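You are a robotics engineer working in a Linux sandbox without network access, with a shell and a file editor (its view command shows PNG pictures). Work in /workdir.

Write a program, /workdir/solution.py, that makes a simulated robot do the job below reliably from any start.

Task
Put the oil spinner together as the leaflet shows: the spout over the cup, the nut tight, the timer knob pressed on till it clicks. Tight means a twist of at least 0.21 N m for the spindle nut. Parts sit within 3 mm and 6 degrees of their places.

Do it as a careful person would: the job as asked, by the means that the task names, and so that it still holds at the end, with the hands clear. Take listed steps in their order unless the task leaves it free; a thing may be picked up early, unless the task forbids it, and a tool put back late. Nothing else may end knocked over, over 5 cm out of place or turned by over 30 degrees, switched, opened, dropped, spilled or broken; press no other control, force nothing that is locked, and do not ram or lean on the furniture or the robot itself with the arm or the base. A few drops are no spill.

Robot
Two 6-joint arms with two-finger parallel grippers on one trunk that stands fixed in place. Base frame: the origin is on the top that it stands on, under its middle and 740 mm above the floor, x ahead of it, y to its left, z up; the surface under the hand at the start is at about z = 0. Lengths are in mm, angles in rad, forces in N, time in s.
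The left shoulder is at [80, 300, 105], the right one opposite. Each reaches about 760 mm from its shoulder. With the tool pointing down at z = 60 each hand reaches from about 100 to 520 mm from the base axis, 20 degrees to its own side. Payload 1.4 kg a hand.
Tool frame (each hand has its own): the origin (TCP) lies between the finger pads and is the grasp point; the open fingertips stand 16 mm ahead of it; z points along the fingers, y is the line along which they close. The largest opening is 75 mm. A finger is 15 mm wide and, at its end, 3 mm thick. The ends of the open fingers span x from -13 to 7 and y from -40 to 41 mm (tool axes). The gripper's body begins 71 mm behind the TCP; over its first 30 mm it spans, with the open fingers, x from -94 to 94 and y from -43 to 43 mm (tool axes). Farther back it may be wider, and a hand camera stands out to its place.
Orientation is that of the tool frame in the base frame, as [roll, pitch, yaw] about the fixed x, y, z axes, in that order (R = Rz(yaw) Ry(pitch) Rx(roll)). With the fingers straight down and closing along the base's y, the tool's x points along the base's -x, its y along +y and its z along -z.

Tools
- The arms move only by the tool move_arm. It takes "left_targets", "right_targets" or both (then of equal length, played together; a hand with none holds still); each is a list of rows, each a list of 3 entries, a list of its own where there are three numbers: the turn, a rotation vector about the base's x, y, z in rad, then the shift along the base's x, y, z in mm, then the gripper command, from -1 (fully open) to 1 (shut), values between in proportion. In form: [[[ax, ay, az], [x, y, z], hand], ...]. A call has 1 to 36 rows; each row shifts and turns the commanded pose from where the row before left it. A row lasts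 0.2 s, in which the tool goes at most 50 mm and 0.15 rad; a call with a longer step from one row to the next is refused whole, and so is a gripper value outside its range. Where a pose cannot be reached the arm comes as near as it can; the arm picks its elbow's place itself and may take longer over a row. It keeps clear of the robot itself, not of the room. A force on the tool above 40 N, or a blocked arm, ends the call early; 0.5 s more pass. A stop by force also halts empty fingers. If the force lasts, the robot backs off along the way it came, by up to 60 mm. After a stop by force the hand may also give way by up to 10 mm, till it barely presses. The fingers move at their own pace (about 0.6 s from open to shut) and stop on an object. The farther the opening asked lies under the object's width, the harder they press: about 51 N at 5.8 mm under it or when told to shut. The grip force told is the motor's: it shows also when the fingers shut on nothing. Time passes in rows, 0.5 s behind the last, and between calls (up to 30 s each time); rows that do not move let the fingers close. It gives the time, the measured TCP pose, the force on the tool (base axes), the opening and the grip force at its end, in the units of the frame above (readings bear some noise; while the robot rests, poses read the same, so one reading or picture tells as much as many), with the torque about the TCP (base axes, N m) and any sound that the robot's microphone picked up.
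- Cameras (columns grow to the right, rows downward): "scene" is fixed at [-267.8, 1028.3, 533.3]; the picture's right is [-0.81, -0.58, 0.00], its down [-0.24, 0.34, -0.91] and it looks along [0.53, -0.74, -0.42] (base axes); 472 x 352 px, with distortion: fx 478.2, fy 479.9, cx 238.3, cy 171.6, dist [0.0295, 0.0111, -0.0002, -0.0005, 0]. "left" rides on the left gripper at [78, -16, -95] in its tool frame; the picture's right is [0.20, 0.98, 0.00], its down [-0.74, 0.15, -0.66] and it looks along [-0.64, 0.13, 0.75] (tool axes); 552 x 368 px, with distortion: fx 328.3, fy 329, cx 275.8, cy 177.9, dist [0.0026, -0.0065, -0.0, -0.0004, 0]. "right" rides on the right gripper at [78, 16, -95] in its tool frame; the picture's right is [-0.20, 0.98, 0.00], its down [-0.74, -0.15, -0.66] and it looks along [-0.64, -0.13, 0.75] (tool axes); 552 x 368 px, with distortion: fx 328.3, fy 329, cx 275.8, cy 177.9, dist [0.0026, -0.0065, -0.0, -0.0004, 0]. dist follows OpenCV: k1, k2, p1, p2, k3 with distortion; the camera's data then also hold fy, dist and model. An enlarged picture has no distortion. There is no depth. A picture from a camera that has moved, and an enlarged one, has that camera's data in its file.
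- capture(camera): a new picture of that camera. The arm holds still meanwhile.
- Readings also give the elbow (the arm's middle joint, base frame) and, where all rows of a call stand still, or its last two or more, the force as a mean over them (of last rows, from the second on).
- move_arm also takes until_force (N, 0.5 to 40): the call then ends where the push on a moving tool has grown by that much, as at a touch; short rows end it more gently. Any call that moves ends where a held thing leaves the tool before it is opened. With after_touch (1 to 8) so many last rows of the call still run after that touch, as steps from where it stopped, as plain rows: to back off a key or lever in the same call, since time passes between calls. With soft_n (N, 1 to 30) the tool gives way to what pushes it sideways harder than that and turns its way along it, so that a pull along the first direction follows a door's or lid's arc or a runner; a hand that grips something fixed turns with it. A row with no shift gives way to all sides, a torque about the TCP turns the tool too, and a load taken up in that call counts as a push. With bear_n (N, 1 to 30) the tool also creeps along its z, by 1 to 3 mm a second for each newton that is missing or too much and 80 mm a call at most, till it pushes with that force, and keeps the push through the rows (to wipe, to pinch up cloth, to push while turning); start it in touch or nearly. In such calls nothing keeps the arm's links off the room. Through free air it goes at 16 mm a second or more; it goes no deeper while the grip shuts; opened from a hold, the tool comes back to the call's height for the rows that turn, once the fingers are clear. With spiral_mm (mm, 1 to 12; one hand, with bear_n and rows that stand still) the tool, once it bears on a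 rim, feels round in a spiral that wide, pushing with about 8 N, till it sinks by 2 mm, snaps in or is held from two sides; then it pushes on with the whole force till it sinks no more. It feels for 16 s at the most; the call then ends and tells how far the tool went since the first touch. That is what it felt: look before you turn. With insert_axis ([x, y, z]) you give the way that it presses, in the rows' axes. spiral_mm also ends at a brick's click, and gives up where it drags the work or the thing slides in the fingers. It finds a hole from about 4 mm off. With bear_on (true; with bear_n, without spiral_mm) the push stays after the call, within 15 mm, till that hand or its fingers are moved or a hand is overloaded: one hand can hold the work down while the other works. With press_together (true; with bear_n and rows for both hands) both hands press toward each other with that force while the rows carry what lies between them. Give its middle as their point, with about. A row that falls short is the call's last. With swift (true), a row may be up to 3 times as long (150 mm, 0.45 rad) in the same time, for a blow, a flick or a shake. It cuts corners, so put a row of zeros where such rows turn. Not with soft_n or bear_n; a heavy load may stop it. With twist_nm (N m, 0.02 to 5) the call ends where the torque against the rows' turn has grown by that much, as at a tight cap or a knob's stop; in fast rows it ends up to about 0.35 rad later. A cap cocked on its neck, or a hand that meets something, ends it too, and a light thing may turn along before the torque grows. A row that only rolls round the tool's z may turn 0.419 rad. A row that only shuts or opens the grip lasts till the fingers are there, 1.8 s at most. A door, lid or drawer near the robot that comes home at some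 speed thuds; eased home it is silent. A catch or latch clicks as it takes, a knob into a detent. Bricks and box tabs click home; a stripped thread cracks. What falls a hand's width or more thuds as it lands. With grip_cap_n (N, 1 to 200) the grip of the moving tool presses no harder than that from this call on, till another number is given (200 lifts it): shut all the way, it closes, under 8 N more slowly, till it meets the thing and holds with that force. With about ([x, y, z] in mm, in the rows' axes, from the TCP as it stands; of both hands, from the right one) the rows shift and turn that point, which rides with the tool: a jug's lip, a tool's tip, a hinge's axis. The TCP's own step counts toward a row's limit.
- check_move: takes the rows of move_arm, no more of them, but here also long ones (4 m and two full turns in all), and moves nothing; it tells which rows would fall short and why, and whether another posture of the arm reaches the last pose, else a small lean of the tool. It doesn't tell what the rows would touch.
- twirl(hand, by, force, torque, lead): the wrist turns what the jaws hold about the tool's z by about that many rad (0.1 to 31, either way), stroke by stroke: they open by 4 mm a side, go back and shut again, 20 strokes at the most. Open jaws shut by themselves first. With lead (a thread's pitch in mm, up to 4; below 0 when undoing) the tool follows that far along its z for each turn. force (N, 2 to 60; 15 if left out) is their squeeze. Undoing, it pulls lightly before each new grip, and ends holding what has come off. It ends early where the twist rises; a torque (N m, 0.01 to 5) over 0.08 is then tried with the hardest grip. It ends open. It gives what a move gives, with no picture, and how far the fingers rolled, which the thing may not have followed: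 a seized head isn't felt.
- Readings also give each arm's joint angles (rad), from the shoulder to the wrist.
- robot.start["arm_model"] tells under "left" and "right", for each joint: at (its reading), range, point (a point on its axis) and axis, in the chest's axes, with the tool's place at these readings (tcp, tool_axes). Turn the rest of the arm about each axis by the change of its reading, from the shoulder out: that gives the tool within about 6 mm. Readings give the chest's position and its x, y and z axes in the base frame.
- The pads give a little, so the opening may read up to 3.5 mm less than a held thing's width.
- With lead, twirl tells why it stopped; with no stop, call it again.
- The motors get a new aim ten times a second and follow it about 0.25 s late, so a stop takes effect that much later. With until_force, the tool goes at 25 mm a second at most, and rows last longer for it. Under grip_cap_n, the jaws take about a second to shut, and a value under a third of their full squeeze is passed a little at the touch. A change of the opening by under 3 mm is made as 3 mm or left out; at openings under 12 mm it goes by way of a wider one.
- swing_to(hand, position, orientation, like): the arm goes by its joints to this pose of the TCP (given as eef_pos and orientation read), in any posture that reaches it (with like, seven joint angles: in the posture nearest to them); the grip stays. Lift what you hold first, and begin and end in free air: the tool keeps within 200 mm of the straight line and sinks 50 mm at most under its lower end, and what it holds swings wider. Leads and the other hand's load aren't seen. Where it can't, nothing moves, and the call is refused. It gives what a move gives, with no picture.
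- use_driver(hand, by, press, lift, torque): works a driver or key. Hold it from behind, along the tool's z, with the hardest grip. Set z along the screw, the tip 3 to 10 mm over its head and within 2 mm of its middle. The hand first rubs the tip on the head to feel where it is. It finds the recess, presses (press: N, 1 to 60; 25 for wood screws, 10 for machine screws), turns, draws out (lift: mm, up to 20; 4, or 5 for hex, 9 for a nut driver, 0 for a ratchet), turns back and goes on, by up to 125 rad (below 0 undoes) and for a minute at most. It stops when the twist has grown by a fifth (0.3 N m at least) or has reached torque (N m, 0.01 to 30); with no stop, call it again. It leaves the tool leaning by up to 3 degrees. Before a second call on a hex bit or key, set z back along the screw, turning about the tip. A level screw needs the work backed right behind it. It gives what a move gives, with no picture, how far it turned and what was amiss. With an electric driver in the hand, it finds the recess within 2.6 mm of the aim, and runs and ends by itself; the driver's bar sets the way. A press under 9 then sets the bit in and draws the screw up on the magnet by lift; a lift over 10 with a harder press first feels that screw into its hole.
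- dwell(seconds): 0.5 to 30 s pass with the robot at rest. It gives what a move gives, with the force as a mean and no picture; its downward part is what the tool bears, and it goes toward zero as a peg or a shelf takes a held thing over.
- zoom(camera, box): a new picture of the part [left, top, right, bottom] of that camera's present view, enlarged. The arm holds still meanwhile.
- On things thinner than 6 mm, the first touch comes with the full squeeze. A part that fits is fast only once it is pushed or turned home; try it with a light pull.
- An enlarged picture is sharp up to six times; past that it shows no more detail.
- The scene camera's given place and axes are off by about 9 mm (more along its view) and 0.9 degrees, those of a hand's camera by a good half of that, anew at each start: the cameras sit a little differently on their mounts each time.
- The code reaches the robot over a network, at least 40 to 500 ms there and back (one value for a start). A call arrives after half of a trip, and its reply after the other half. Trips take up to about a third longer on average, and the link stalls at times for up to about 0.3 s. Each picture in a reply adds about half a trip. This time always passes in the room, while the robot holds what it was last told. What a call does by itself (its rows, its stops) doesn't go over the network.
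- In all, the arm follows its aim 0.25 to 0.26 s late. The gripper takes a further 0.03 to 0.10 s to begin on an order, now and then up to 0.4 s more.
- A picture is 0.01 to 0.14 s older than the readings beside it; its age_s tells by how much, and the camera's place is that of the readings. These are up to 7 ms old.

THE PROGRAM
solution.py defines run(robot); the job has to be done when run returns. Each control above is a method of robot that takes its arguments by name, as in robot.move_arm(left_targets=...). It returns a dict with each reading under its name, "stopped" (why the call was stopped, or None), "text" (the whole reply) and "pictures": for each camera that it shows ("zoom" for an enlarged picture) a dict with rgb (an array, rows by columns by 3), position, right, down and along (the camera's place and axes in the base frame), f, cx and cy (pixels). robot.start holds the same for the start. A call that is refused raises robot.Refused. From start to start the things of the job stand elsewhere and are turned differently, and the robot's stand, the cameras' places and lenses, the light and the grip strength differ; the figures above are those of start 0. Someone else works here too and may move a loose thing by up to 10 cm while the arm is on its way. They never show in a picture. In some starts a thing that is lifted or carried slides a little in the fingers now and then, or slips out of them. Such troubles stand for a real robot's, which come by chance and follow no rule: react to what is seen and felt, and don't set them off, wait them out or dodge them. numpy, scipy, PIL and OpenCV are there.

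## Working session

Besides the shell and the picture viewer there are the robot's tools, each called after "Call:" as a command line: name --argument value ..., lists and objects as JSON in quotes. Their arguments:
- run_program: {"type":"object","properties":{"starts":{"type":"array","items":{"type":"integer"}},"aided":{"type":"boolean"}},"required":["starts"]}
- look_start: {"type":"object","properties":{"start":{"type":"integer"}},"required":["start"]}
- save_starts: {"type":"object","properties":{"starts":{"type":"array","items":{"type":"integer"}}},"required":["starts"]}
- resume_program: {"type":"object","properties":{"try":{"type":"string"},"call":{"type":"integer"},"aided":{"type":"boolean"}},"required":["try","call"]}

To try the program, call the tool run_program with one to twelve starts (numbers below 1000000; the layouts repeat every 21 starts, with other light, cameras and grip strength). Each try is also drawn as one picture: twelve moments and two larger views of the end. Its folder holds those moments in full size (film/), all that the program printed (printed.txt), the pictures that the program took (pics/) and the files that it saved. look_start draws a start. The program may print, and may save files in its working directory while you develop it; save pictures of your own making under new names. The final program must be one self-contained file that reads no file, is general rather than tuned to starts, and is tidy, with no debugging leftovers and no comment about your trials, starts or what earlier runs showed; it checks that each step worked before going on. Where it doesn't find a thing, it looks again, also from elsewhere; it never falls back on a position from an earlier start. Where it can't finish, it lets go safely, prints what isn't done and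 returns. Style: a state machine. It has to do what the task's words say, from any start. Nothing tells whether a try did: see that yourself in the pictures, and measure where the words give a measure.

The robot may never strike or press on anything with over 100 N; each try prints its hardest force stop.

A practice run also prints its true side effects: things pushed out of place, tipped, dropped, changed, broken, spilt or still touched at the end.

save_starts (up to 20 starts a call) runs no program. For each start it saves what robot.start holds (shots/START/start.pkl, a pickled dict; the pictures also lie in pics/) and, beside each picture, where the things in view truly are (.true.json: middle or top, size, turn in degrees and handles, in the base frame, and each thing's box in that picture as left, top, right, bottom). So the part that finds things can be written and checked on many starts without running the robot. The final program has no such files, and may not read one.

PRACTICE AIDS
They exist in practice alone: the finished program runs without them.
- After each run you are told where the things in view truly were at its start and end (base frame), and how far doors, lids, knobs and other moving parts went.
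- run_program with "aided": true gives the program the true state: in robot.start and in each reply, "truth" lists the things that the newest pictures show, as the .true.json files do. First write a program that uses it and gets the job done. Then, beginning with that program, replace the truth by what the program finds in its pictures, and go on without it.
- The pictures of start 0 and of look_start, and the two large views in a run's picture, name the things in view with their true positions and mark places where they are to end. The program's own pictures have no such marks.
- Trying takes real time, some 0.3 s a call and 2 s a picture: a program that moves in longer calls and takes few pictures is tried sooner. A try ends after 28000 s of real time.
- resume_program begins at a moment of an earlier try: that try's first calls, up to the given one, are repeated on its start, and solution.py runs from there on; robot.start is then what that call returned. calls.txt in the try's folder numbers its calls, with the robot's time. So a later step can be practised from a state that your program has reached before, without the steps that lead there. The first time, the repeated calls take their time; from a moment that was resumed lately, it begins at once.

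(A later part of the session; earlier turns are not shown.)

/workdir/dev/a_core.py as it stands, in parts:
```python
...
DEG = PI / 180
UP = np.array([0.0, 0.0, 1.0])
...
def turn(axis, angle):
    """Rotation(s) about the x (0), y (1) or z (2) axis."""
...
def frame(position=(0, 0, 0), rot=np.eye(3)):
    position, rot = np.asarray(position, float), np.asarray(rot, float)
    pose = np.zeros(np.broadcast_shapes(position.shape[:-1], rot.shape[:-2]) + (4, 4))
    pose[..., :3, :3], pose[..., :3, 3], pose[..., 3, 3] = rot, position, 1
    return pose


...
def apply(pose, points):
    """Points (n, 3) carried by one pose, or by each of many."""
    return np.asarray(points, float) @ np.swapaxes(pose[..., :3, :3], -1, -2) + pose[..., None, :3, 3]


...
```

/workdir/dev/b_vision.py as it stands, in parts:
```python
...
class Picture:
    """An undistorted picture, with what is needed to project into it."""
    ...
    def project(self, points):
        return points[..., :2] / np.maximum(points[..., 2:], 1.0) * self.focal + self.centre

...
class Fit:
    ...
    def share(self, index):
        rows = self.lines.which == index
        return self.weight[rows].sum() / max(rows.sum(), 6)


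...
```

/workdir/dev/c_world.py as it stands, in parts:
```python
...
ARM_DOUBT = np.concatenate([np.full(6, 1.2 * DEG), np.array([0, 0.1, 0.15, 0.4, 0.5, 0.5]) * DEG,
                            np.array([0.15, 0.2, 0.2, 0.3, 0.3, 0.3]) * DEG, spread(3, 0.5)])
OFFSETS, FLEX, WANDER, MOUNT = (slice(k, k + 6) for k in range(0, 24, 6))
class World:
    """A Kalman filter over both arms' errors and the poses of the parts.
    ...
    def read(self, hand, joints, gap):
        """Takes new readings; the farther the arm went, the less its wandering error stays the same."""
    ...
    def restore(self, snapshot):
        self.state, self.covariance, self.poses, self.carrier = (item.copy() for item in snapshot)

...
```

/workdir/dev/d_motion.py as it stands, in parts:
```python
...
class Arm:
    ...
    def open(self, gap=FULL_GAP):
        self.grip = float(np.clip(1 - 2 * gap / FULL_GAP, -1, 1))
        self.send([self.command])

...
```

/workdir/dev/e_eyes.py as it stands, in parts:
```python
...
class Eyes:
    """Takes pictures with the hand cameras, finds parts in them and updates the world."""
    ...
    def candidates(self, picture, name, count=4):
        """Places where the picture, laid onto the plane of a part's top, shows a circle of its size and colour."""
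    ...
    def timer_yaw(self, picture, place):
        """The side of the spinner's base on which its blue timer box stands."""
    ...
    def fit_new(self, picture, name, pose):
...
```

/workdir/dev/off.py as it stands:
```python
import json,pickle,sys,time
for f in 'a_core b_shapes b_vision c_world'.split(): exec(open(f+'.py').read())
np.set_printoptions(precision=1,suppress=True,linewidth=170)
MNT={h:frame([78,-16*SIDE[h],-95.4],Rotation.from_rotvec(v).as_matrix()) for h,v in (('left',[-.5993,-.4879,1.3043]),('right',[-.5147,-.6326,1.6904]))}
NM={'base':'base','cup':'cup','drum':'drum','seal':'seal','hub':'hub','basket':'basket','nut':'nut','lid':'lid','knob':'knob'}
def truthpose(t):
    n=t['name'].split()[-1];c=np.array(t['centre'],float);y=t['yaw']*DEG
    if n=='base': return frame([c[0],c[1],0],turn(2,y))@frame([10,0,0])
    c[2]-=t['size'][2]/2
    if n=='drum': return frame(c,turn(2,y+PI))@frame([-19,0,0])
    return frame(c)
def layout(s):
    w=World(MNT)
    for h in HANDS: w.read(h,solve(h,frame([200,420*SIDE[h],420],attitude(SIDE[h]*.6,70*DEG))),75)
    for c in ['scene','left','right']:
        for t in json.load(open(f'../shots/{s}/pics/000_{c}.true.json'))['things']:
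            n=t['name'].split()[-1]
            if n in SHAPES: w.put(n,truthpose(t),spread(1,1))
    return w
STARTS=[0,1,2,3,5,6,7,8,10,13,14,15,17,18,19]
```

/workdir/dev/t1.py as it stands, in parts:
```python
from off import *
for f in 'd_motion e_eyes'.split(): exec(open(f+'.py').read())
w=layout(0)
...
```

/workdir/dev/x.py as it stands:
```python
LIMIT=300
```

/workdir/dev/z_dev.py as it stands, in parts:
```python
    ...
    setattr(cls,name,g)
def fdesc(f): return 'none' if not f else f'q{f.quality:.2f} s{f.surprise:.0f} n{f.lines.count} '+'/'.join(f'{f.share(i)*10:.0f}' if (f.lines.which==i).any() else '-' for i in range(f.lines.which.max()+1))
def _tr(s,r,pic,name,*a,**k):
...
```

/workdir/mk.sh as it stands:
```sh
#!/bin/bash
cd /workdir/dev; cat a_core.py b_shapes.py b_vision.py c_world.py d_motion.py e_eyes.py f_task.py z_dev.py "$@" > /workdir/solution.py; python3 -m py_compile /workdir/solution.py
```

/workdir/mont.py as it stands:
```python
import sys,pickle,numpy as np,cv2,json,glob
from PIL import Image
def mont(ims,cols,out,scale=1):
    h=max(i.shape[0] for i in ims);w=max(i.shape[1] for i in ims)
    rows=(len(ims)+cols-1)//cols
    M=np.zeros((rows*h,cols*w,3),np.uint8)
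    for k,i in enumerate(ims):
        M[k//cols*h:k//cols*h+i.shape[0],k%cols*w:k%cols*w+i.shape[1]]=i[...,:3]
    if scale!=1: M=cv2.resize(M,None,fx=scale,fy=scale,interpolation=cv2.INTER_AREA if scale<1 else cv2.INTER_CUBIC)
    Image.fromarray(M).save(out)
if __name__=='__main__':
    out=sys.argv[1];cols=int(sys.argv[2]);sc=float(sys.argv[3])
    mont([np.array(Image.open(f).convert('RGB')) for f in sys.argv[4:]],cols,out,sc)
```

```bash
cd /workdir; for s in 0 3 17; do echo == $s; cat runs/010_start$s/log.txt; done; ls runs/010_start0 runs/010_start0/pics | head -60
```

```text
== 0
  mount left q0.89 s1 n58 9/8 [ 0.8 -1.1 -2.2  0.   0.1  0.2]
friction [ 4.5 11.7 13.9 15.3 11.7 11.7] [-4.1 -0.5 -6.7  1.8  3.5  1.8]
  mount right q0.99 s5 n57 10/10 [-0.7 -0.8 -6.2  0.1 -0.  -0.2]
friction [ 5.  13.1 16.2 15.3  9.5 11.7] [ 1.3 -1.2 -2.8  1.7 -2.1  1.1]
  mount left q0.85 s0 n58 8/9 [ 0.7 -1.1 -2.1  0.   0.2  0.2]
  mount right q0.91 s0 n57 9/9 [-0.8 -0.7 -6.3  0.1  0.  -0.2]
  mount left q0.95 s0 n58 9/10 [ 0.5 -1.1 -2.1  0.   0.2  0.2]
  mount right q0.74 s0 n57 5/10 [-0.9 -0.6 -6.3  0.1  0.1 -0.2]
  #19r NEW base q0.64 s4 n126 8/7/6/4/5/2/6/3 [308.6 158.9  -0. ] err [ -6.4 -10.8  -0. ] tilt 0.0/0 yaw 1.0
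  mount right q0.98 s0 n57 10/10 [-0.9 -0.5 -6.3  0.2  0.  -0.2]
  #21r base q0.75 s7 n157 9/8/7/8/9/4/3/6  err [-2.2 -4.3 -0. ] tilt 0.1/0 yaw 1.1
  mount right q0.76 s0 n57 5/10 [-0.8 -0.4 -6.3  0.2  0.  -0.2]
  #23r base q0.63 s1 n163 8/6/6/6/7/3/3/4  err [-2.7 -4.9 -0. ] tilt 0.1/0 yaw 1.2
  mount right q0.97 s0 n57 10/10 [-0.8 -0.3 -6.3  0.2  0.  -0.3]
  #25r base q0.73 s4 n121 9/8/7/7/9/3/2/0  err [-4.7  1.   0. ] tilt 0.1/0 yaw 1.8
  mount left q0.99 s0 n58 10/10 [ 0.5 -1.1 -2.1  0.1  0.2  0.2]
  #28l base q0.67 s2 n121 7/7/9/-/5/2/4/4  err [-2.8  0.7  0. ] tilt 0.1/0 yaw 1.5
  #30l base q0.66 s8 n159 7/6/8/-/5/4/6/4  err [-4.7  5.   0. ] tilt 0.1/0 yaw 1.6
  #32l base q0.64 s6 n123 8/7/6/6/7/4/2/2  err [-4.8  3.5  0. ] tilt 0.1/0 yaw 1.6
  #35l base none REJ 
left left 70
  #37l base none REJ 
left left 26
  #39l base none REJ 
left left 7
  #41l base q0.79 s2 n16 8/8  err [-3.8  3.2  0. ] tilt 0.2/0 yaw 1.4
left left 2
  #44r base q0.98 s1 n9 10 REJ 
right left 67
  #46r base none REJ 
right left 21
  #48r base q0.70 s4 n52 9/-/-/-/-/-/2/4  err [-4.5  2.3  0. ] tilt 0.2/0 yaw 1.2
right left 11
  #50r base none REJ 
right left 5
  #52r base none REJ 
right left 1
real 72s (robot 69) cpu 3 calls 53 pics 19
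left arm [ 17.5   2.1   5.3   7.2 -17.1 -15.7   0.    0.1   0.3   2.   -1.5   0.1]
right arm [ 2.7  2.5  0.4 -6.6  2.5 -7.   0.   0.7  0.7 -3.5  2.1 -0.1]
== 3
  mount left q0.82 s16 n59 8/8 [ 1.7 -1.7 11.7  0.2  0.1  0.2]
friction [ 4.1  9.9 11.7 13.1 14.  10.8] [ 3.7 -1.  -4.  -0.2  0.5 -0.2]
  mount right q0.69 s11 n58 4/10 [-0. -0. -0. -0. -0. -0.]
friction [ 6.3 10.8 12.6 14.9 13.5 13.5] [-2.3 -0.2 -2.2 -1.   2.5  1.1]
  mount left q0.95 s7 n59 10/9 [ 1.5 -2.3 12.1  0.3  0.1  0.2]
  #10l NEW base q0.69 s9 n141 8/8/8/-/5/4/4/4 [277.4 -97.5   0. ] err [-4.2  1.1  0. ] tilt 0.0/0 yaw -0.4
  mount left q0.98 s1 n59 10/10 [ 1.4 -2.5 12.3  0.2  0.2  0.2]
  #12l base q0.50 s3 n129 4/7/4/6/7/1/5/4  err [ 5.8 -2.7  0. ] tilt 0.0/0 yaw 0.3
  mount left q0.84 s0 n59 7/10 [ 1.1 -2.4 12.3  0.3  0.3  0.3]
  #14l base q0.58 s4 n147 3/7/9/3/6/5/3/4  err [ 8.1 -1.9 -0. ] tilt 0.0/0 yaw 0.4
  mount left q0.62 s0 n59 9/3 [ 0.4 -3.2 12.4 -0.1  0.6  0.2]
  #16l base q0.53 s1 n135 3/5/6/7/7/4/3/6  err [ 7.6 -0.6  0. ] tilt 0.0/0 yaw 0.3
  mount right q0.96 s10 n58 9/10 [ 3.6 -0.2  8.7  0.1  0.3 -0.1]
  #19r base q0.72 s6 n142 9/8/6/7/8/3/5/1  err [ 5.4 -2.6  0. ] tilt 0.1/0 yaw -0.0
  mount right q0.95 s0 n58 9/10 [ 3.6  0.6  8.8  0.5  0.3 -0.2]
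  #21r base q0.70 s3 n168 7/9/8/7/5/3/5/6  err [ 4.8 -3.   0. ] tilt 0.1/0 yaw -0.1
  mount right q0.66 s0 n58 3/10 [ 3.8  0.   8.8  0.2  0.2 -0.1]
  #23r base q0.70 s5 n143 9/8/6/-/7/2/4/3  err [ 3.9 -4.9  0. ] tilt 0.2/0 yaw -0.1
  #26l base none REJ 
left left 74
  #28l base none REJ 
left left 39
  #30l base none REJ 
left left 21
  #32l base q0.46 s2 n30 3/7  err [ 3.8 -5.3  0. ] tilt 0.2/0 yaw -0.2
left left 6
  #34l base none REJ 
left left 2
  #37r base q0.98 s1 n11 10 REJ 
right left 80
  #39r base none REJ 
right left 37
  #41r base none REJ 
right left 19
  #43r base none REJ 
right left 11
  #45r base q0.85 s4 n51 9/9/-/-/6  err [ 3.8 -4.1  0. ] tilt 0.3/0 yaw -0.1
right left 7
real 63s (robot 60) cpu 3 calls 46 pics 17
left arm [-6.   8.1 -0.5 -8.8  5.  22.3  0.  -0.4  0.3  0.8  0.3 -0.1]
right arm [  7.2  -5.1   6.5  -6.1 -12.5  26.6   0.    0.2   0.4   0.5  -0.4  -0.2]
== 17
  mount left q0.51 s3 n58 7/4 [0. 0. 0. 0. 0. 0.]
friction [ 6.3 13.1 14.9 14.   9.5  8.5] [ -4.8   2.8 -10.1   2.9   4.   -0.2]
  mount right q0.85 s2 n57 7/10 [-1.3  1.5 -0.8 -0.1  0.1 -0.6]
friction [ 5.4  9.  10.8 12.2 10.8  9.4] [ 3.5  1.  -3.1 -0.2 -5.1  0.6]
  mount left q0.73 s3 n58 6/8 [-3.8  1.3  2.9 -0.1 -0.2  0.1]
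  #10l NEW base q0.65 s1 n113 8/6/7/8/6/3/2/6 [241.  -14.9   0. ] err [ 4.3 -3.5  0. ] tilt 0.0/0 yaw 1.2
  mount left q0.77 s0 n58 6/9 [-3.5  1.7  2.9  0.  -0.3  0.1]
  #12l base q0.64 s5 n149 5/7/8/6/6/3/4/6  err [ 0.8 -3.4  0. ] tilt 0.0/0 yaw 0.2
  mount left q0.69 s0 n58 10/4 [-3.8  1.4  2.9 -0.1 -0.2  0.2]
  #14l base q0.59 s2 n138 7/5/6/-/5/4/5/6  err [ 0.9 -3.8  0. ] tilt 0.1/0 yaw 0.2
  mount left q0.77 s0 n58 6/9 [-4.1  0.7  3.  -0.4 -0.1  0.1]
  #16l base q0.59 s2 n146 4/7/7/-/6/3/5/7  err [-0.7 -3.6  0. ] tilt 0.1/0 yaw 0.2
  mount right q0.96 s0 n57 9/10 [-1.4  1.6 -0.8 -0.   0.1 -0.6]
  #19r base q0.73 s3 n146 9/8/6/9/9/3/6/1  err [-2.5 -4.   0. ] tilt 0.1/0 yaw -0.2
  mount right q0.93 s0 n57 9/10 [-1.8  1.7 -0.9 -0.   0.3 -0.7]
  #21r base q0.68 s1 n154 8/8/7/4/7/3/5/4  err [-3.2 -4.1  0. ] tilt 0.1/0 yaw -0.3
  mount right q0.94 s0 n57 9/10 [-2.   2.  -0.9  0.1  0.3 -0.7]
  #23r base q0.69 s3 n139 9/8/6/9/6/2/3/6  err [-2.7 -3.4  0. ] tilt 0.1/0 yaw -0.2
  #26l base none REJ 
left left 80
  #28l base none REJ 
left left 37
  #30l base none REJ 
left left 18
  #32l base q0.85 s1 n31 10/8/-/-/-/2  err [-2.5 -3.3  0. ] tilt 0.1/0 yaw -0.2
left left 11
  #34l base none REJ 
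left left 9
  #37r base none REJ 
right left 78
  #39r base q0.78 s2 n12 8 REJ 
right left 46
  #41r base none REJ 
right left 19
  #43r base none REJ 
right left 10
  #45r base q0.66 s3 n41 9/-/-/-/5/-/5/3  err [-2.5 -2.   0. ] tilt 0.1/0 yaw -0.1
right left 2
real 63s (robot 61) cpu 3 calls 46 pics 17
left arm [  2.1  -5.7   7.8   3.3 -24.5 -21.3   0.    0.2   0.7   2.1   0.6  -0. ]
right arm [-1.5 -3.   9.2 13.7 -6.6  9.2  0.  -0.3  0.8  0.7  1.1 -0.2]
runs/010_start0:
calls.txt
film
film.png
log.pkl
log.txt
o019r.jpg
o021r.jpg
o023r.jpg
o025r.jpg
o028l.jpg
o030l.jpg
o032l.jpg
o035l.jpg
o037l.jpg
o039l.jpg
o041l.jpg
o044r.jpg
o046r.jpg
o048r.jpg
o050r.jpg
o052r.jpg
pics
printed.txt
solution.py

runs/010_start0/pics:
000_left.json
000_left.png
000_right.json
000_right.png
000_scene.json
000_scene.png
014_left.json
014_left.png
018_right.json
018_right.png
022_left.json
022_left.png
026_right.json
026_right.png
028_right.json
028_right.png
031_right.json
031_right.png
033_right.json
033_right.png
038_left.json
038_left.png
040_left.json
040_left.png
043_left.json
043_left.png
047_left.json
047_left.png
049_left.json
049_left.png
052_left.json
052_left.png
054_left.json
```

```bash
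cd /workdir; python3 mont.py m1.png 4 0.75 runs/010_start0/o*.jpg;  python3 mont.py m2.png 4 0.75 runs/010_start3/o*.jpg
```

```text
(no output)
```

View /workdir/m1.png

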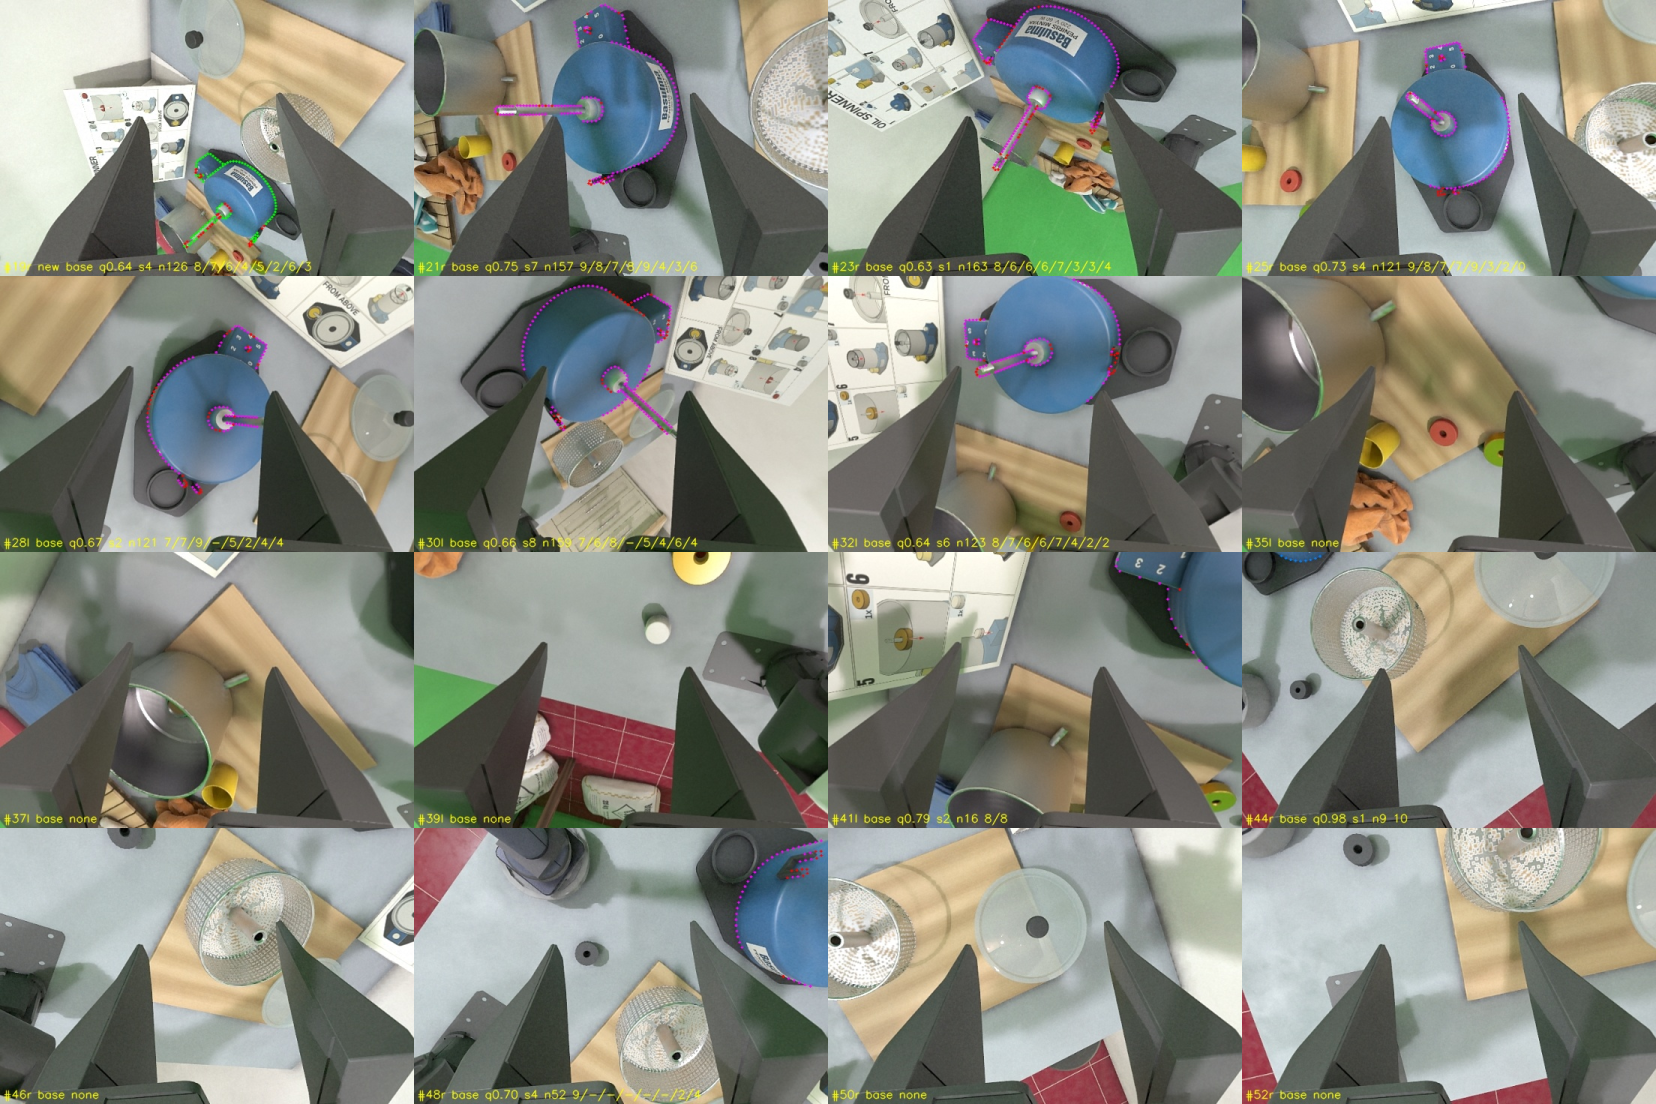

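View /workdir/m2.png

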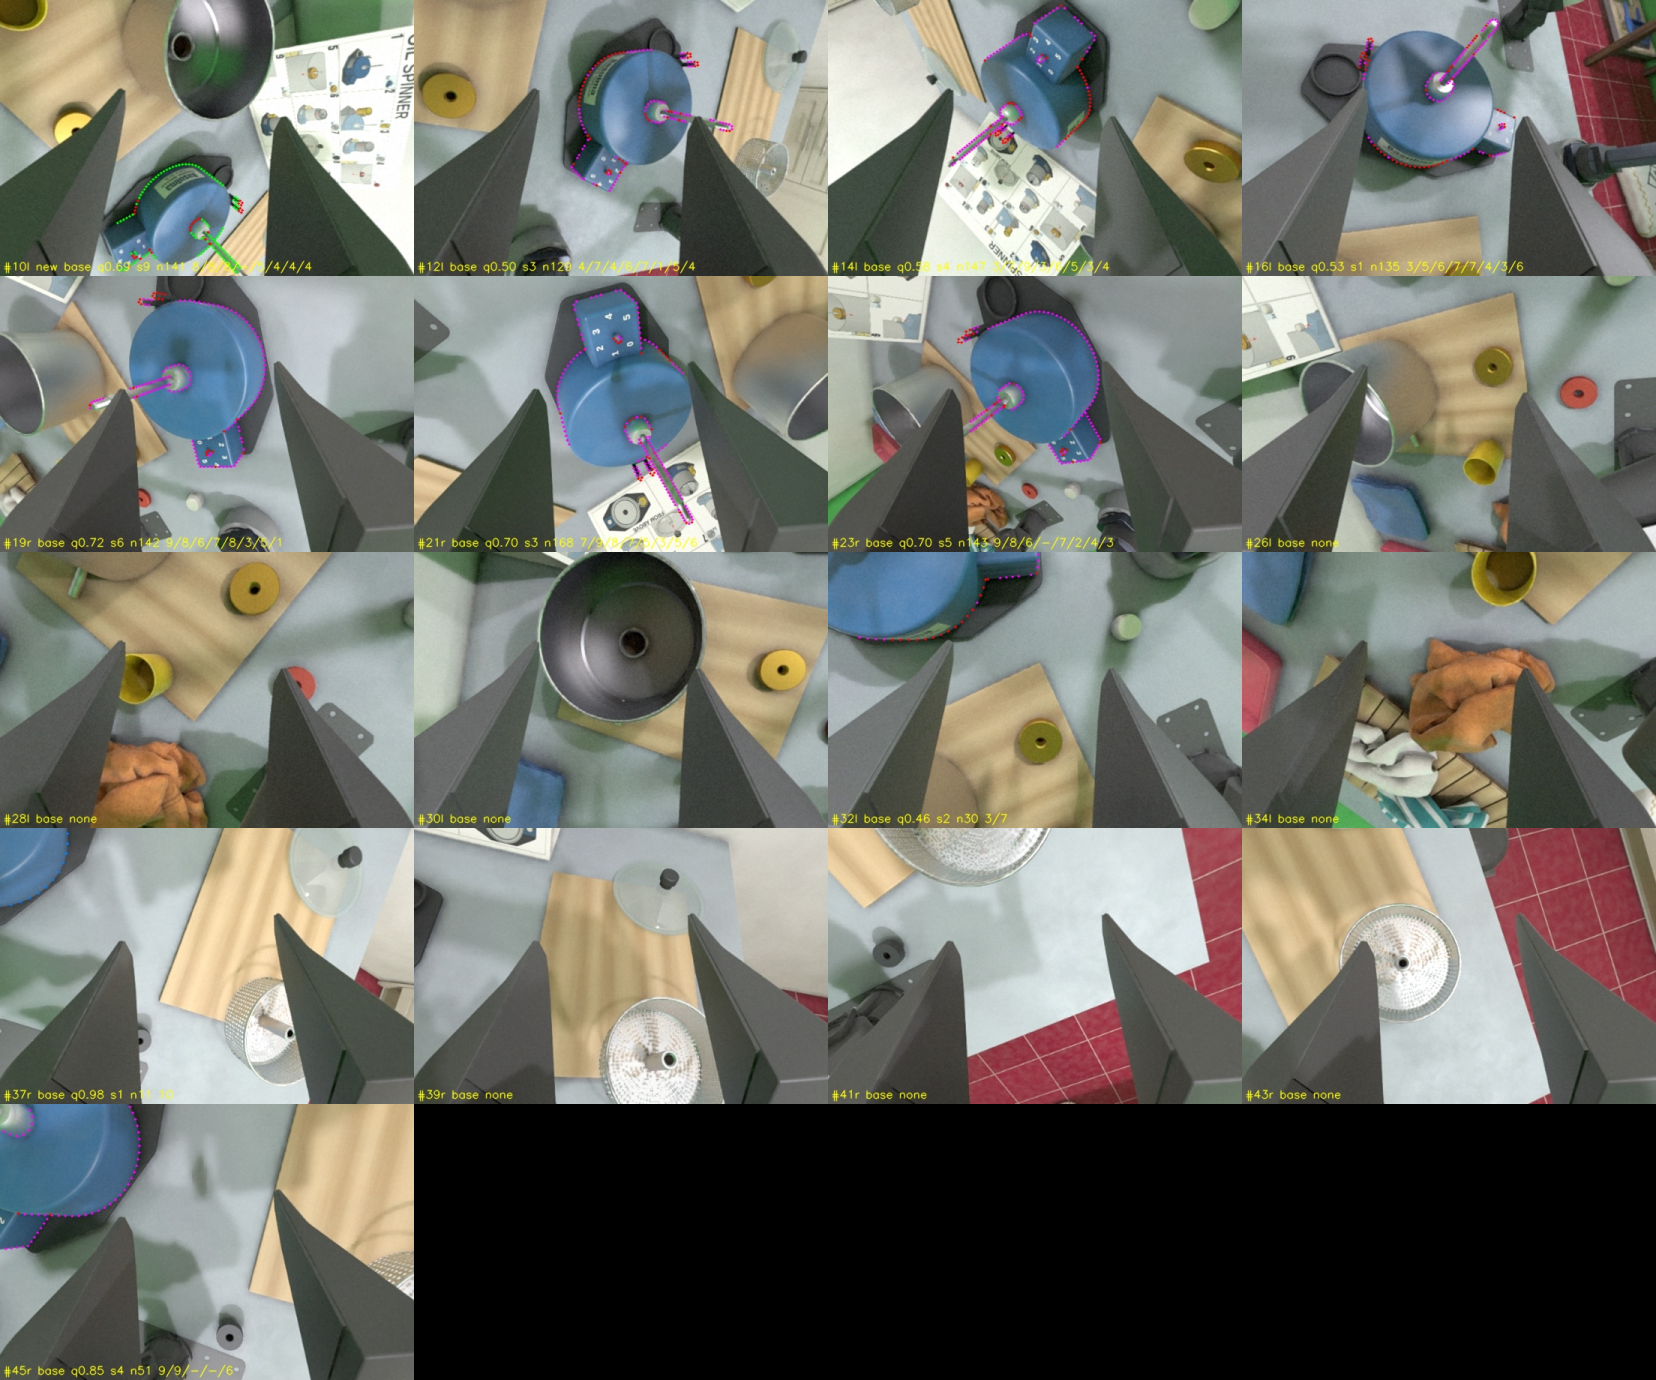

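```bash
cd /workdir; sed -i 's/spread(3, 0.5)\])/spread([3, 3, 6], 0.5)])/' dev/c_world.py; ./mk.sh x.py
```

```text
(no output)
```

Call:
run_program --starts '[1,2,5,6,7,8,10,13]' --aided true

```text
start 1: the program ran to its end; ended at 111 s after 47 calls; force stops 0; side effects: none; picture: runs/011_start1/film.png
truly, at the start (base frame, mm): spinner motor base middle [342.0, 192.0, 111.0], turned -93.0 degrees; steel drum middle [441.0, 537.0, 72.0], turned -88.0 degrees; perforated basket middle [145.0, -80.0, 43.0], turned -82.0 degrees; rubber seal middle [227.0, 411.0, 14.0], turned -3.0 degrees; brass hub middle [52.0, 568.0, 8.0], turned 12.0 degrees; oil cup middle [244.0, 618.0, 36.0], turned 123.0 degrees; clear lid middle [483.0, -229.0, 36.0], turned -136.0 degrees; spindle nut middle [232.0, -254.0, 20.0], turned -136.0 degrees; timer knob middle [62.0, 455.0, 11.0], turned -1.0 degrees; basket board middle [320.0, -140.0, 4.0], turned -90.0 degrees; leaflet middle [595.0, 180.0, 133.0], turned -90.0 degrees; drum board middle [371.0, 545.0, 4.0], turned -88.0 degrees
truly, at the end (base frame, mm): spinner motor base middle [342.0, 192.0, 111.0], turned -93.0 degrees; steel drum middle [441.0, 537.0, 72.0], turned -88.0 degrees; perforated basket middle [145.0, -80.0, 43.0], turned -82.0 degrees; rubber seal middle [227.0, 411.0, 14.0], turned -3.0 degrees; brass hub middle [52.0, 568.0, 8.0], turned 12.0 degrees; oil cup middle [244.0, 618.0, 36.0], turned 123.0 degrees; clear lid middle [483.0, -229.0, 36.0], turned -136.0 degrees; spindle nut middle [232.0, -254.0, 20.0], turned -136.0 degrees; timer knob middle [62.0, 455.0, 11.0], turned -1.0 degrees
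real 71s (robot 69) cpu 3 calls 47 pics 17

start 2: the program ran to its end; ended at 118 s after 49 calls; force stops 0; side effects: none; picture: runs/011_start2/film.png
truly, at the start (base frame, mm): spinner motor base middle [291.0, 181.0, 111.0], turned -169.0 degrees; steel drum middle [440.0, 489.0, 72.0], turned -90.0 degrees; perforated basket middle [233.0, -137.0, 43.0], turned 143.0 degrees; brass hub middle [254.0, 492.0, 16.0], turned 89.0 degrees; oil cup middle [239.0, 607.0, 36.0], turned -59.0 degrees; clear lid middle [492.0, -259.0, 38.0], turned -162.0 degrees; spindle nut middle [208.0, -273.0, 20.0], turned 0.0 degrees; timer knob middle [170.0, 481.0, 11.0], turned 89.0 degrees; basket board middle [373.0, -184.0, 4.0], turned -91.0 degrees; drum board middle [370.0, 500.0, 4.0], turned -90.0 degrees; leaflet middle [645.0, 180.0, 133.0], turned -90.0 degrees; bamboo cane middle [455.0, -224.0, -310.0], turned 0.0 degrees; bamboo cane middle [455.0, -190.0, -310.0], turned 0.0 degrees
truly, at the end (base frame, mm): spinner motor base middle [291.0, 181.0, 111.0], turned -169.0 degrees; steel drum middle [440.0, 489.0, 72.0], turned -90.0 degrees; perforated basket middle [233.0, -137.0, 43.0], turned 143.0 degrees; brass hub middle [254.0, 492.0, 16.0], turned 89.0 degrees; oil cup middle [239.0, 607.0, 36.0], turned -59.0 degrees; clear lid middle [492.0, -259.0, 38.0], turned -162.0 degrees; spindle nut middle [208.0, -273.0, 20.0], turned 0.0 degrees; timer knob middle [170.0, 481.0, 11.0], turned 89.0 degrees
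real 76s (robot 73) cpu 3 calls 49 pics 18

start 5: the program ran to its end; ended at 134 s after 51 calls; force stops 0; side effects: none; picture: runs/011_start5/film.png
truly, at the start (base frame, mm): spinner motor base middle [355.0, 68.0, 111.0], turned -10.0 degrees; steel drum middle [430.0, 371.0, 72.0], turned -92.0 degrees; perforated basket middle [238.0, -295.0, 43.0], turned 69.0 degrees; rubber seal middle [288.0, 297.0, 14.0], turned -92.0 degrees; brass hub middle [189.0, 462.0, 15.0], turned 41.0 degrees; oil cup middle [274.0, 473.0, 36.0], turned -92.0 degrees; clear lid middle [486.0, -357.0, 36.0], turned 174.0 degrees; spindle nut middle [163.0, -143.0, 12.0], turned 35.0 degrees; timer knob middle [207.0, 382.0, 19.0], turned -164.0 degrees; basket board middle [370.0, -240.0, 4.0], turned -90.0 degrees; drum board middle [361.0, 385.0, 4.0], turned -92.0 degrees; leaflet middle [645.0, 80.0, 133.0], turned -90.0 degrees; orange t-shirt middle [206.0, 668.0, 34.0], its own corners (two of the hem, then the upper outer ends) [[250.0, 654.0, 1.0], [194.0, 651.0, 2.0], [102.0, 646.0, 1.0], [254.0, 719.0, 1.0]], the middle of its top edge [169.0, 672.0, 55.0], 19% lying open
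truly, at the end (base frame, mm): spinner motor base middle [355.0, 68.0, 111.0], turned -10.0 degrees; steel drum middle [430.0, 371.0, 72.0], turned -92.0 degrees; perforated basket middle [238.0, -295.0, 43.0], turned 69.0 degrees; rubber seal middle [288.0, 297.0, 14.0], turned -92.0 degrees; brass hub middle [189.0, 462.0, 15.0], turned 41.0 degrees; oil cup middle [274.0, 473.0, 36.0], turned -92.0 degrees; clear lid middle [486.0, -357.0, 36.0], turned 174.0 degrees; spindle nut middle [163.0, -143.0, 12.0], turned 35.0 degrees; timer knob middle [207.0, 382.0, 19.0], turned -164.0 degrees; drum board middle [361.0, 385.0, 4.0], turned -92.0 degrees
real 77s (robot 74) cpu 3 calls 51 pics 18

start 6: the program ran to its end; ended at 82 s after 26 calls; force stops 0; side effects: none; picture: runs/011_start6/film.png
truly, at the start (base frame, mm): spinner motor base middle [394.0, 172.0, 111.0], turned -92.0 degrees; steel drum middle [459.0, 544.0, 72.0], turned 70.0 degrees; perforated basket middle [278.0, -90.0, 43.0], turned -90.0 degrees; rubber seal middle [144.0, 391.0, 6.0], turned 48.0 degrees; brass hub middle [295.0, 490.0, 16.0], turned -90.0 degrees; oil cup middle [263.0, 608.0, 36.0], turned 169.0 degrees; clear lid middle [535.0, -214.0, 36.0], turned 170.0 degrees; spindle nut middle [206.0, -253.0, 20.0], turned 17.0 degrees; timer knob middle [189.0, 480.0, 15.0], turned 62.0 degrees; orange t-shirt middle [206.0, 768.0, 34.0], its own corners (two of the hem, then the upper outer ends) [[250.0, 754.0, 1.0], [194.0, 751.0, 2.0], [102.0, 746.0, 1.0], [254.0, 819.0, 1.0]], the middle of its top edge [169.0, 772.0, 55.0], 19% lying open; basket board middle [370.0, -140.0, 4.0], turned -90.0 degrees; drum board middle [370.0, 500.0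, 4.0], turned -90.0 degrees; white cloth middle [251.0, 979.0, 48.0], its own corners [[290.0, 975.0, 31.0], [333.0, 1055.0, 31.0], [143.0, 995.0, 31.0], [211.0, 890.0, 31.0]], 30% lying open; slatted board middle [190.0, 1020.0, 15.0], turned -90.0 degrees
truly, at the end (base frame, mm): spinner motor base middle [394.0, 172.0, 111.0], turned -92.0 degrees; steel drum middle [459.0, 544.0, 72.0], turned 70.0 degrees; perforated basket middle [278.0, -90.0, 43.0], turned -90.0 degrees; rubber seal middle [144.0, 391.0, 6.0], turned 48.0 degrees; brass hub middle [295.0, 490.0, 16.0], turned -90.0 degrees; oil cup middle [263.0, 608.0, 36.0], turned 169.0 degrees; clear lid middle [535.0, -214.0, 36.0], turned 170.0 degrees; spindle nut middle [206.0, -253.0, 20.0], turned 17.0 degrees
=apart) is None: continue
                      ~~~~~~~~~^^^^^^^^
  File "solution.py", line 1056, in skin
    return apply(self.world.pose(name), SHAPES[name].skin)
                 ~~~~~~~~~~~~~~~^^^^^^
  File "solution.py", line 600, in pose
    pose = self.poses[name] if state is None else self.poses[name] @ from_twist(state[..., self.slots[name]])
           ~~~~~~~~~~^^^^^^
KeyError: 'base'
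real 48s (robot 47) cpu 1 calls 26 pics 6

start 7: the program ran to its end; ended at 106 s after 44 calls; force stops 0; side effects: none; picture: runs/011_start7/film.png
truly, at the start (base frame, mm): spinner motor base middle [244.0, 56.0, 111.0], turned -163.0 degrees; steel drum middle [429.0, 448.0, 72.0], turned 86.0 degrees; perforated basket middle [218.0, -196.0, 43.0], turned -92.0 degrees; brass hub middle [218.0, 350.0, 16.0], turned -136.0 degrees; oil cup middle [244.0, 496.0, 36.0], turned -14.0 degrees; clear lid middle [464.0, -259.0, 38.0], turned -170.0 degrees; spindle nut middle [197.0, -346.0, 20.0], turned 63.0 degrees; timer knob middle [194.0, 425.0, 19.0], turned 117.0 degrees; basket board middle [341.0, -235.0, 4.0], turned -91.0 degrees; drum board middle [364.0, 418.0, 4.0], turned -89.0 degrees; leaflet middle [645.0, 80.0, 133.0], turned -90.0 degrees; orange t-shirt middle [206.0, 668.0, 34.0], its own corners (two of the hem, then the upper outer ends) [[250.0, 654.0, 1.0], [194.0, 651.0, 2.0], [102.0, 646.0, 1.0], [254.0, 719.0, 1.0]], the middle of its top edge [169.0, 672.0, 55.0], 19% lying open; jar middle [367.0, -142.0, -276.0], turned -96.0 degrees; jar middle [455.0, -142.0, -276.0], turned -87.0 degrees; bamboo cane middle [455.0, -290.0, -310.0], turned 0.0 degrees; bamboo cane middle [455.0, -324.0, -310.0], turned 0.0 degrees
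truly, at the end (base frame, mm): spinner motor base middle [244.0, 56.0, 111.0], turned -163.0 degrees; steel drum middle [429.0, 448.0, 72.0], turned 86.0 degrees; perforated basket middle [218.0, -196.0, 43.0], turned -92.0 degrees; rubber seal middle [294.0, 327.0, 14.0], turned -89.0 degrees; brass hub middle [218.0, 350.0, 16.0], turned -136.0 degrees; oil cup middle [244.0, 496.0, 36.0], turned -14.0 degrees; clear lid middle [464.0, -259.0, 38.0], turned -170.0 degrees; spindle nut middle [197.0, -346.0, 20.0], turned 63.0 degrees; timer knob middle [194.0, 425.0, 19.0], turned 117.0 degrees; drum board middle [364.0, 418.0, 4.0], turned -89.0 degrees
real 64s (robot 61) cpu 3 calls 44 pics 16

start 8: the program ran to its end; ended at 109 s after 46 calls; force stops 0; side effects: none; picture: runs/011_start8/film.png
truly, at the start (base frame, mm): spinner motor base middle [370.0, 180.0, 111.0], turned -90.0 degrees; steel drum middle [437.0, 496.0, 72.0], turned -89.0 degrees; perforated basket middle [195.0, -94.0, 43.0], turned -5.0 degrees; rubber seal middle [213.0, 376.0, 14.0], turned -179.0 degrees; brass hub middle [98.0, 444.0, 8.0], turned 110.0 degrees; oil cup middle [217.0, 600.0, 36.0], turned -136.0 degrees; clear lid middle [489.0, -181.0, 38.0], turned 177.0 degrees; spindle nut middle [193.0, -219.0, 20.0], turned 117.0 degrees; timer knob middle [217.0, 487.0, 19.0], turned 134.0 degrees; basket board middle [325.0, -166.0, 4.0], turned -91.0 degrees; drum board middle [367.0, 506.0, 4.0], turned -89.0 degrees; leaflet middle [645.0, 180.0, 133.0], turned -90.0 degrees
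truly, at the end (base frame, mm): spinner motor base middle [370.0, 180.0, 111.0], turned -90.0 degrees; steel drum middle [437.0, 496.0, 72.0], turned -89.0 degrees; perforated basket middle [195.0, -94.0, 43.0], turned -5.0 degrees; rubber seal middle [213.0, 376.0, 14.0], turned -179.0 degrees; brass hub middle [98.0, 444.0, 8.0], turned 110.0 degrees; oil cup middle [217.0, 600.0, 36.0], turned -136.0 degrees; clear lid middle [489.0, -181.0, 38.0], turned 177.0 degrees; spindle nut middle [193.0, -219.0, 20.0], turned 117.0 degrees; timer knob middle [217.0, 487.0, 19.0], turned 134.0 degrees
real 66s (robot 63) cpu 3 calls 46 pics 17

start 10: the program ran to its end; ended at 122 s after 46 calls; force stops 0; side effects: none; picture: runs/011_start10/film.png
truly, at the start (base frame, mm): spinner motor base middle [292.0, -139.0, 111.0], turned 13.0 degrees; steel drum middle [461.0, 244.0, 72.0], turned -4.0 degrees; perforated basket middle [198.0, -574.0, 42.0], turned -142.0 degrees; rubber seal middle [73.0, 156.0, 6.0], turned -101.0 degrees; brass hub middle [295.0, 190.0, 16.0], turned -90.0 degrees; oil cup middle [207.0, 322.0, 36.0], turned 149.0 degrees; clear lid middle [438.0, -480.0, 38.0], turned 20.0 degrees; spindle nut middle [163.0, -411.0, 12.0], turned 177.0 degrees; timer knob middle [308.0, 128.0, 19.0], turned 111.0 degrees; drum board middle [370.0, 200.0, 4.0], turned -90.0 degrees; basket board middle [370.0, -440.0, 4.0], turned -90.0 degrees; orange t-shirt middle [206.0, 468.0, 34.0], its own corners (two of the hem, then the upper outer ends) [[250.0, 454.0, 1.0], [194.0, 451.0, 2.0], [102.0, 446.0, 1.0], [254.0, 519.0, 1.0]], the middle of its top edge [169.0, 472.0, 55.0], 19% lying open; leaflet middle [645.0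, -120.0, 133.0], turned -90.0 degrees; folded blue t-shirt middle [600.0, 505.0, 31.0], turned -89.0 degrees; folded blue t-shirt middle [610.0, 509.0, 10.0], turned -91.0 degrees; white cloth middle [251.0, 679.0, 48.0], its own corners [[290.0, 675.0, 31.0], [333.0, 755.0, 31.0], [143.0, 695.0, 31.0], [211.0, 590.0, 31.0]], 30% lying open
truly, at the end (base frame, mm): spinner motor base middle [292.0, -139.0, 111.0], turned 13.0 degrees; steel drum middle [461.0, 244.0, 72.0], turned -4.0 degrees; perforated basket middle [198.0, -574.0, 42.0], turned -142.0 degrees; rubber seal middle [73.0, 156.0, 6.0], turned -101.0 degrees; brass hub middle [295.0, 190.0, 16.0], turned -90.0 degrees; oil cup middle [207.0, 322.0, 36.0], turned 149.0 degrees; clear lid middle [438.0, -480.0, 38.0], turned 20.0 degrees; spindle nut middle [163.0, -411.0, 12.0], turned 177.0 degrees; timer knob middle [308.0, 128.0, 19.0], turned 111.0 degrees; orange t-shirt middle [206.0, 468.0, 34.0], its own corners (two of the hem, then the upper outer ends) [[250.0, 454.0, 1.0], [194.0, 451.0, 2.0], [102.0, 446.0, 1.0], [254.0, 519.0, 1.0]], the middle of its top edge [169.0, 472.0, 55.0], 19% lying open
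real 78s (robot 75) cpu 3 calls 46 pics 17

start 13: the program ran to its end; ended at 65 s after 23 calls; force stops 0; side effects: none; picture: runs/011_start13/film.png
truly, at the start (base frame, mm): spinner motor base middle [357.0, -27.0, 111.0], turned -86.0 degrees; steel drum middle [429.0, 349.0, 72.0], turned 92.0 degrees; perforated basket middle [236.0, -336.0, 43.0], turned -82.0 degrees; rubber seal middle [233.0, 195.0, 14.0], turned -124.0 degrees; brass hub middle [126.0, 200.0, 8.0], turned 71.0 degrees; clear lid middle [486.0, -426.0, 37.0], turned -32.0 degrees; spindle nut middle [200.0, -459.0, 20.0], turned -117.0 degrees; timer knob middle [281.0, 357.0, 19.0], turned 114.0 degrees; drum board middle [362.0, 306.0, 4.0], turned -89.0 degrees; basket board middle [335.0, -372.0, 4.0], turned -82.0 degrees; orange t-shirt middle [206.0, 568.0, 34.0], its own corners (two of the hem, then the upper outer ends) [[250.0, 554.0, 1.0], [194.0, 551.0, 2.0], [102.0, 546.0, 1.0], [254.0, 619.0, 1.0]], the middle of its top edge [169.0, 572.0, 55.0], 19% lying open; leaflet middle [645.0, -20.0, 133.0], turned -90.0 degrees; folded blue t-shirt middle [600.0, 605.0, 31.0], turned -89.0 degrees; folded blue t-shirt middle [610.0, 609.0, 10.0], turned -91.0 degrees
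truly, at the end (base frame, mm): spinner motor base middle [357.0, -27.0, 111.0], turned -86.0 degrees; steel drum middle [429.0, 349.0, 72.0], turned 92.0 degrees; perforated basket middle [236.0, -336.0, 43.0], turned -82.0 degrees; rubber seal middle [233.0, 195.0, 14.0], turned -124.0 degrees; brass hub middle [126.0, 200.0, 8.0], turned 71.0 degrees; clear lid middle [486.0, -426.0, 37.0], turned -32.0 degrees; spindle nut middle [200.0, -459.0, 20.0], turned -117.0 degrees; basket board middle [335.0, -372.0, 4.0], turned -82.0 degrees; orange t-shirt middle [206.0, 568.0, 34.0], its own corners (two of the hem, then the upper outer ends) [[250.0, 554.0, 1.0], [194.0, 551.0, 2.0], [102.0, 546.0, 1.0], [254.0, 619.0, 1.0]], the middle of its top edge [169.0, 572.0, 55.0], 19% lying open; drum board middle [362.0, 306.0, 4.0], turned -89.0 degrees
=apart) is None: continue
                      ~~~~~~~~~^^^^^^^^
  File "solution.py", line 1056, in skin
    return apply(self.world.pose(name), SHAPES[name].skin)
                 ~~~~~~~~~~~~~~~^^^^^^
  File "solution.py", line 600, in pose
    pose = self.poses[name] if state is None else self.poses[name] @ from_twist(state[..., self.slots[name]])
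           ~~~~~~~~~~^^^^^^
KeyError: 'base'
real 37s (robot 36) cpu 1 calls 23 pics 5
```

```bash
cd /workdir; cat > dev/offl.py <<'E'
from off import *
for f in 'd_motion e_eyes'.split(): exec(open(f+'.py').read())
import glob
sys.path.insert(0,'..');from mont import mont
class FR: pass
def load(d):
    D=pickle.load(open(d+'/log.pkl','rb'));log=D['log'];w=World(D['mounts']);r=FR();r.start=log[0][2]
    e=Eyes(r,w,None,np.random.default_rng(0));truth={}
    for _,_,rep in log:
        for t in rep.get('truth',[]): truth.setdefault(t['name'].split()[-1],t)
    def pics():
        seen=set()
        for n,h,snap,j,g in D['pics']:
            if n in seen: continue
            seen.add(n)
            w.restore(snap);w.joints=dict(j);w.gap=dict(g);p=log[n][2]['pictures'];yield n,Picture(h,p.get('zoom',p.get(h)))
    return D,w,e,truth,pics
def draw(pic,fit,col,txt=None):
    if not hasattr(pic,'im'): pic.im=(pic.rgb**.8*255).astype(np.uint8).copy()
    if fit:
        P=pic.project(apply(fit.pose,fit.lines.points))
        for u,wt in zip(P,fit.weight): cv2.circle(pic.im,tuple(np.int32(u*8)),9,col if wt>.3 else (255,0,0),-1,cv2.LINE_AA,3)
        if txt: cv2.putText(pic.im,txt,tuple(np.int32(P.mean(0))),0,.45,(255,255,0),1,cv2.LINE_AA)
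    return pic.im
def fdesc(f): return 'none' if not f else f'q{f.quality:.2f} s{f.surprise:.0f} n{f.lines.count} '+'/'.join(f'{f.share(i)*10:.0f}' if (f.lines.which==i).any() else '-' for i in range(f.lines.which.max()+1))
E
cd dev; cat > t2.py <<'E'
from offl import *
ims=[]
for s in (6,13):
    D,w,e,T,pics=load(f'../runs/011_start{s}')
    for n,pic in pics():
        for p in e.candidates(pic,'base',3):
            yaw,blue=e.timer_yaw(pic,p);fit=e.fit_new(pic,'base',frame(p-5*UP,turn(2,yaw)))
            print(s,n,p-truthpose(T['base'])[:3,3],round(yaw/DEG),round(blue,2),fdesc(fit));draw(pic,fit,(0,255,0))
        ims.append(draw(pic,None,0))
mont(ims,4,'../m1.png',.7)
E
python3 t2.py
```

```text
6 10 [-51.2 -75.9   5. ] 30 0.0 q0.21 s10 n109 0/1/4/4/2/0/2/0
6 13 [-36.2 -56.8   5. ] 230 0.0 q0.37 s21 n88 4/-/5/7/1/-/1/2
6 13 [ -91.2 -114.3    5. ] 70 0.18 q0.13 s5 n110 0/2/1/3/2/1
6 19 [ -48.7 -143.4    5. ] 40 0.0 q0.18 s3 n123 0/1/3/8/2/3/1/2
6 19 [-26.2 -73.4   5. ] 260 0.06 q0.48 s18 n104 5/7/6/0/4/2/2/1
6 19 [ -53.7 -110.9    5. ] 40 0.0 q0.20 s5 n124 1/0/4/2/4/0/0/2
6 22 [-293.7  157.1    5. ] 0 0.0 none
6 22 [-88.7   7.1   5. ] 0 0.0 q0.08 s0 n8 1
6 22 [-191.2   79.6    5. ] 0 0.0 none
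6 25 [ -28.7 -113.1    5. ] 45 0.0 q0.28 s6 n156 3/0/5/4/2/1/2/0
6 25 [ -26.2 -138.1    5. ] 50 0.0 q0.17 s2 n134 1/0/3/3/2/3/0/4
6 25 [ -23.7 -178.1    5. ] 110 0.02 q0.20 s3 n120 0/3/3/6/2/0/0/4
13 10 [-2.7  0.6  5. ] 275 0.02 q0.49 s1 n114 4/5/7/5/5/4/2/3
13 10 [-35.2 -74.4   5. ] 45 0.65 q0.08 s10 n89 0/1/2/-/0/0
13 10 [-17.7 108.1   5. ] 260 0.45 q0.23 s2 n110 0/3/5/3/2/0/3/1
13 13 [ -5.2 -38.9   5. ] 25 0.0 q0.05 s1 n91 1/0/0/1/0/-/0/0
13 16 [-30.2  19.1   5. ] 280 0.04 q0.05 s2 n77 1/1/0/-/0/-/0/1
13 16 [-25.2 -25.9   5. ] 50 0.08 q0.36 s21 n59 5/0
13 22 [-7.7 28.1  5. ] 0 0.0 q0.55 s5 n88 9/2/3/-/6/2/0/0
13 22 [-57.7 -16.9   5. ] 0 0.0 q0.13 s4 n104 1/0/2/-/3/2/1/1
13 22 [-65.2  23.1   5. ] 330 0.09 q0.07 s3 n88 0/1/2/-/1/0/1/1
```

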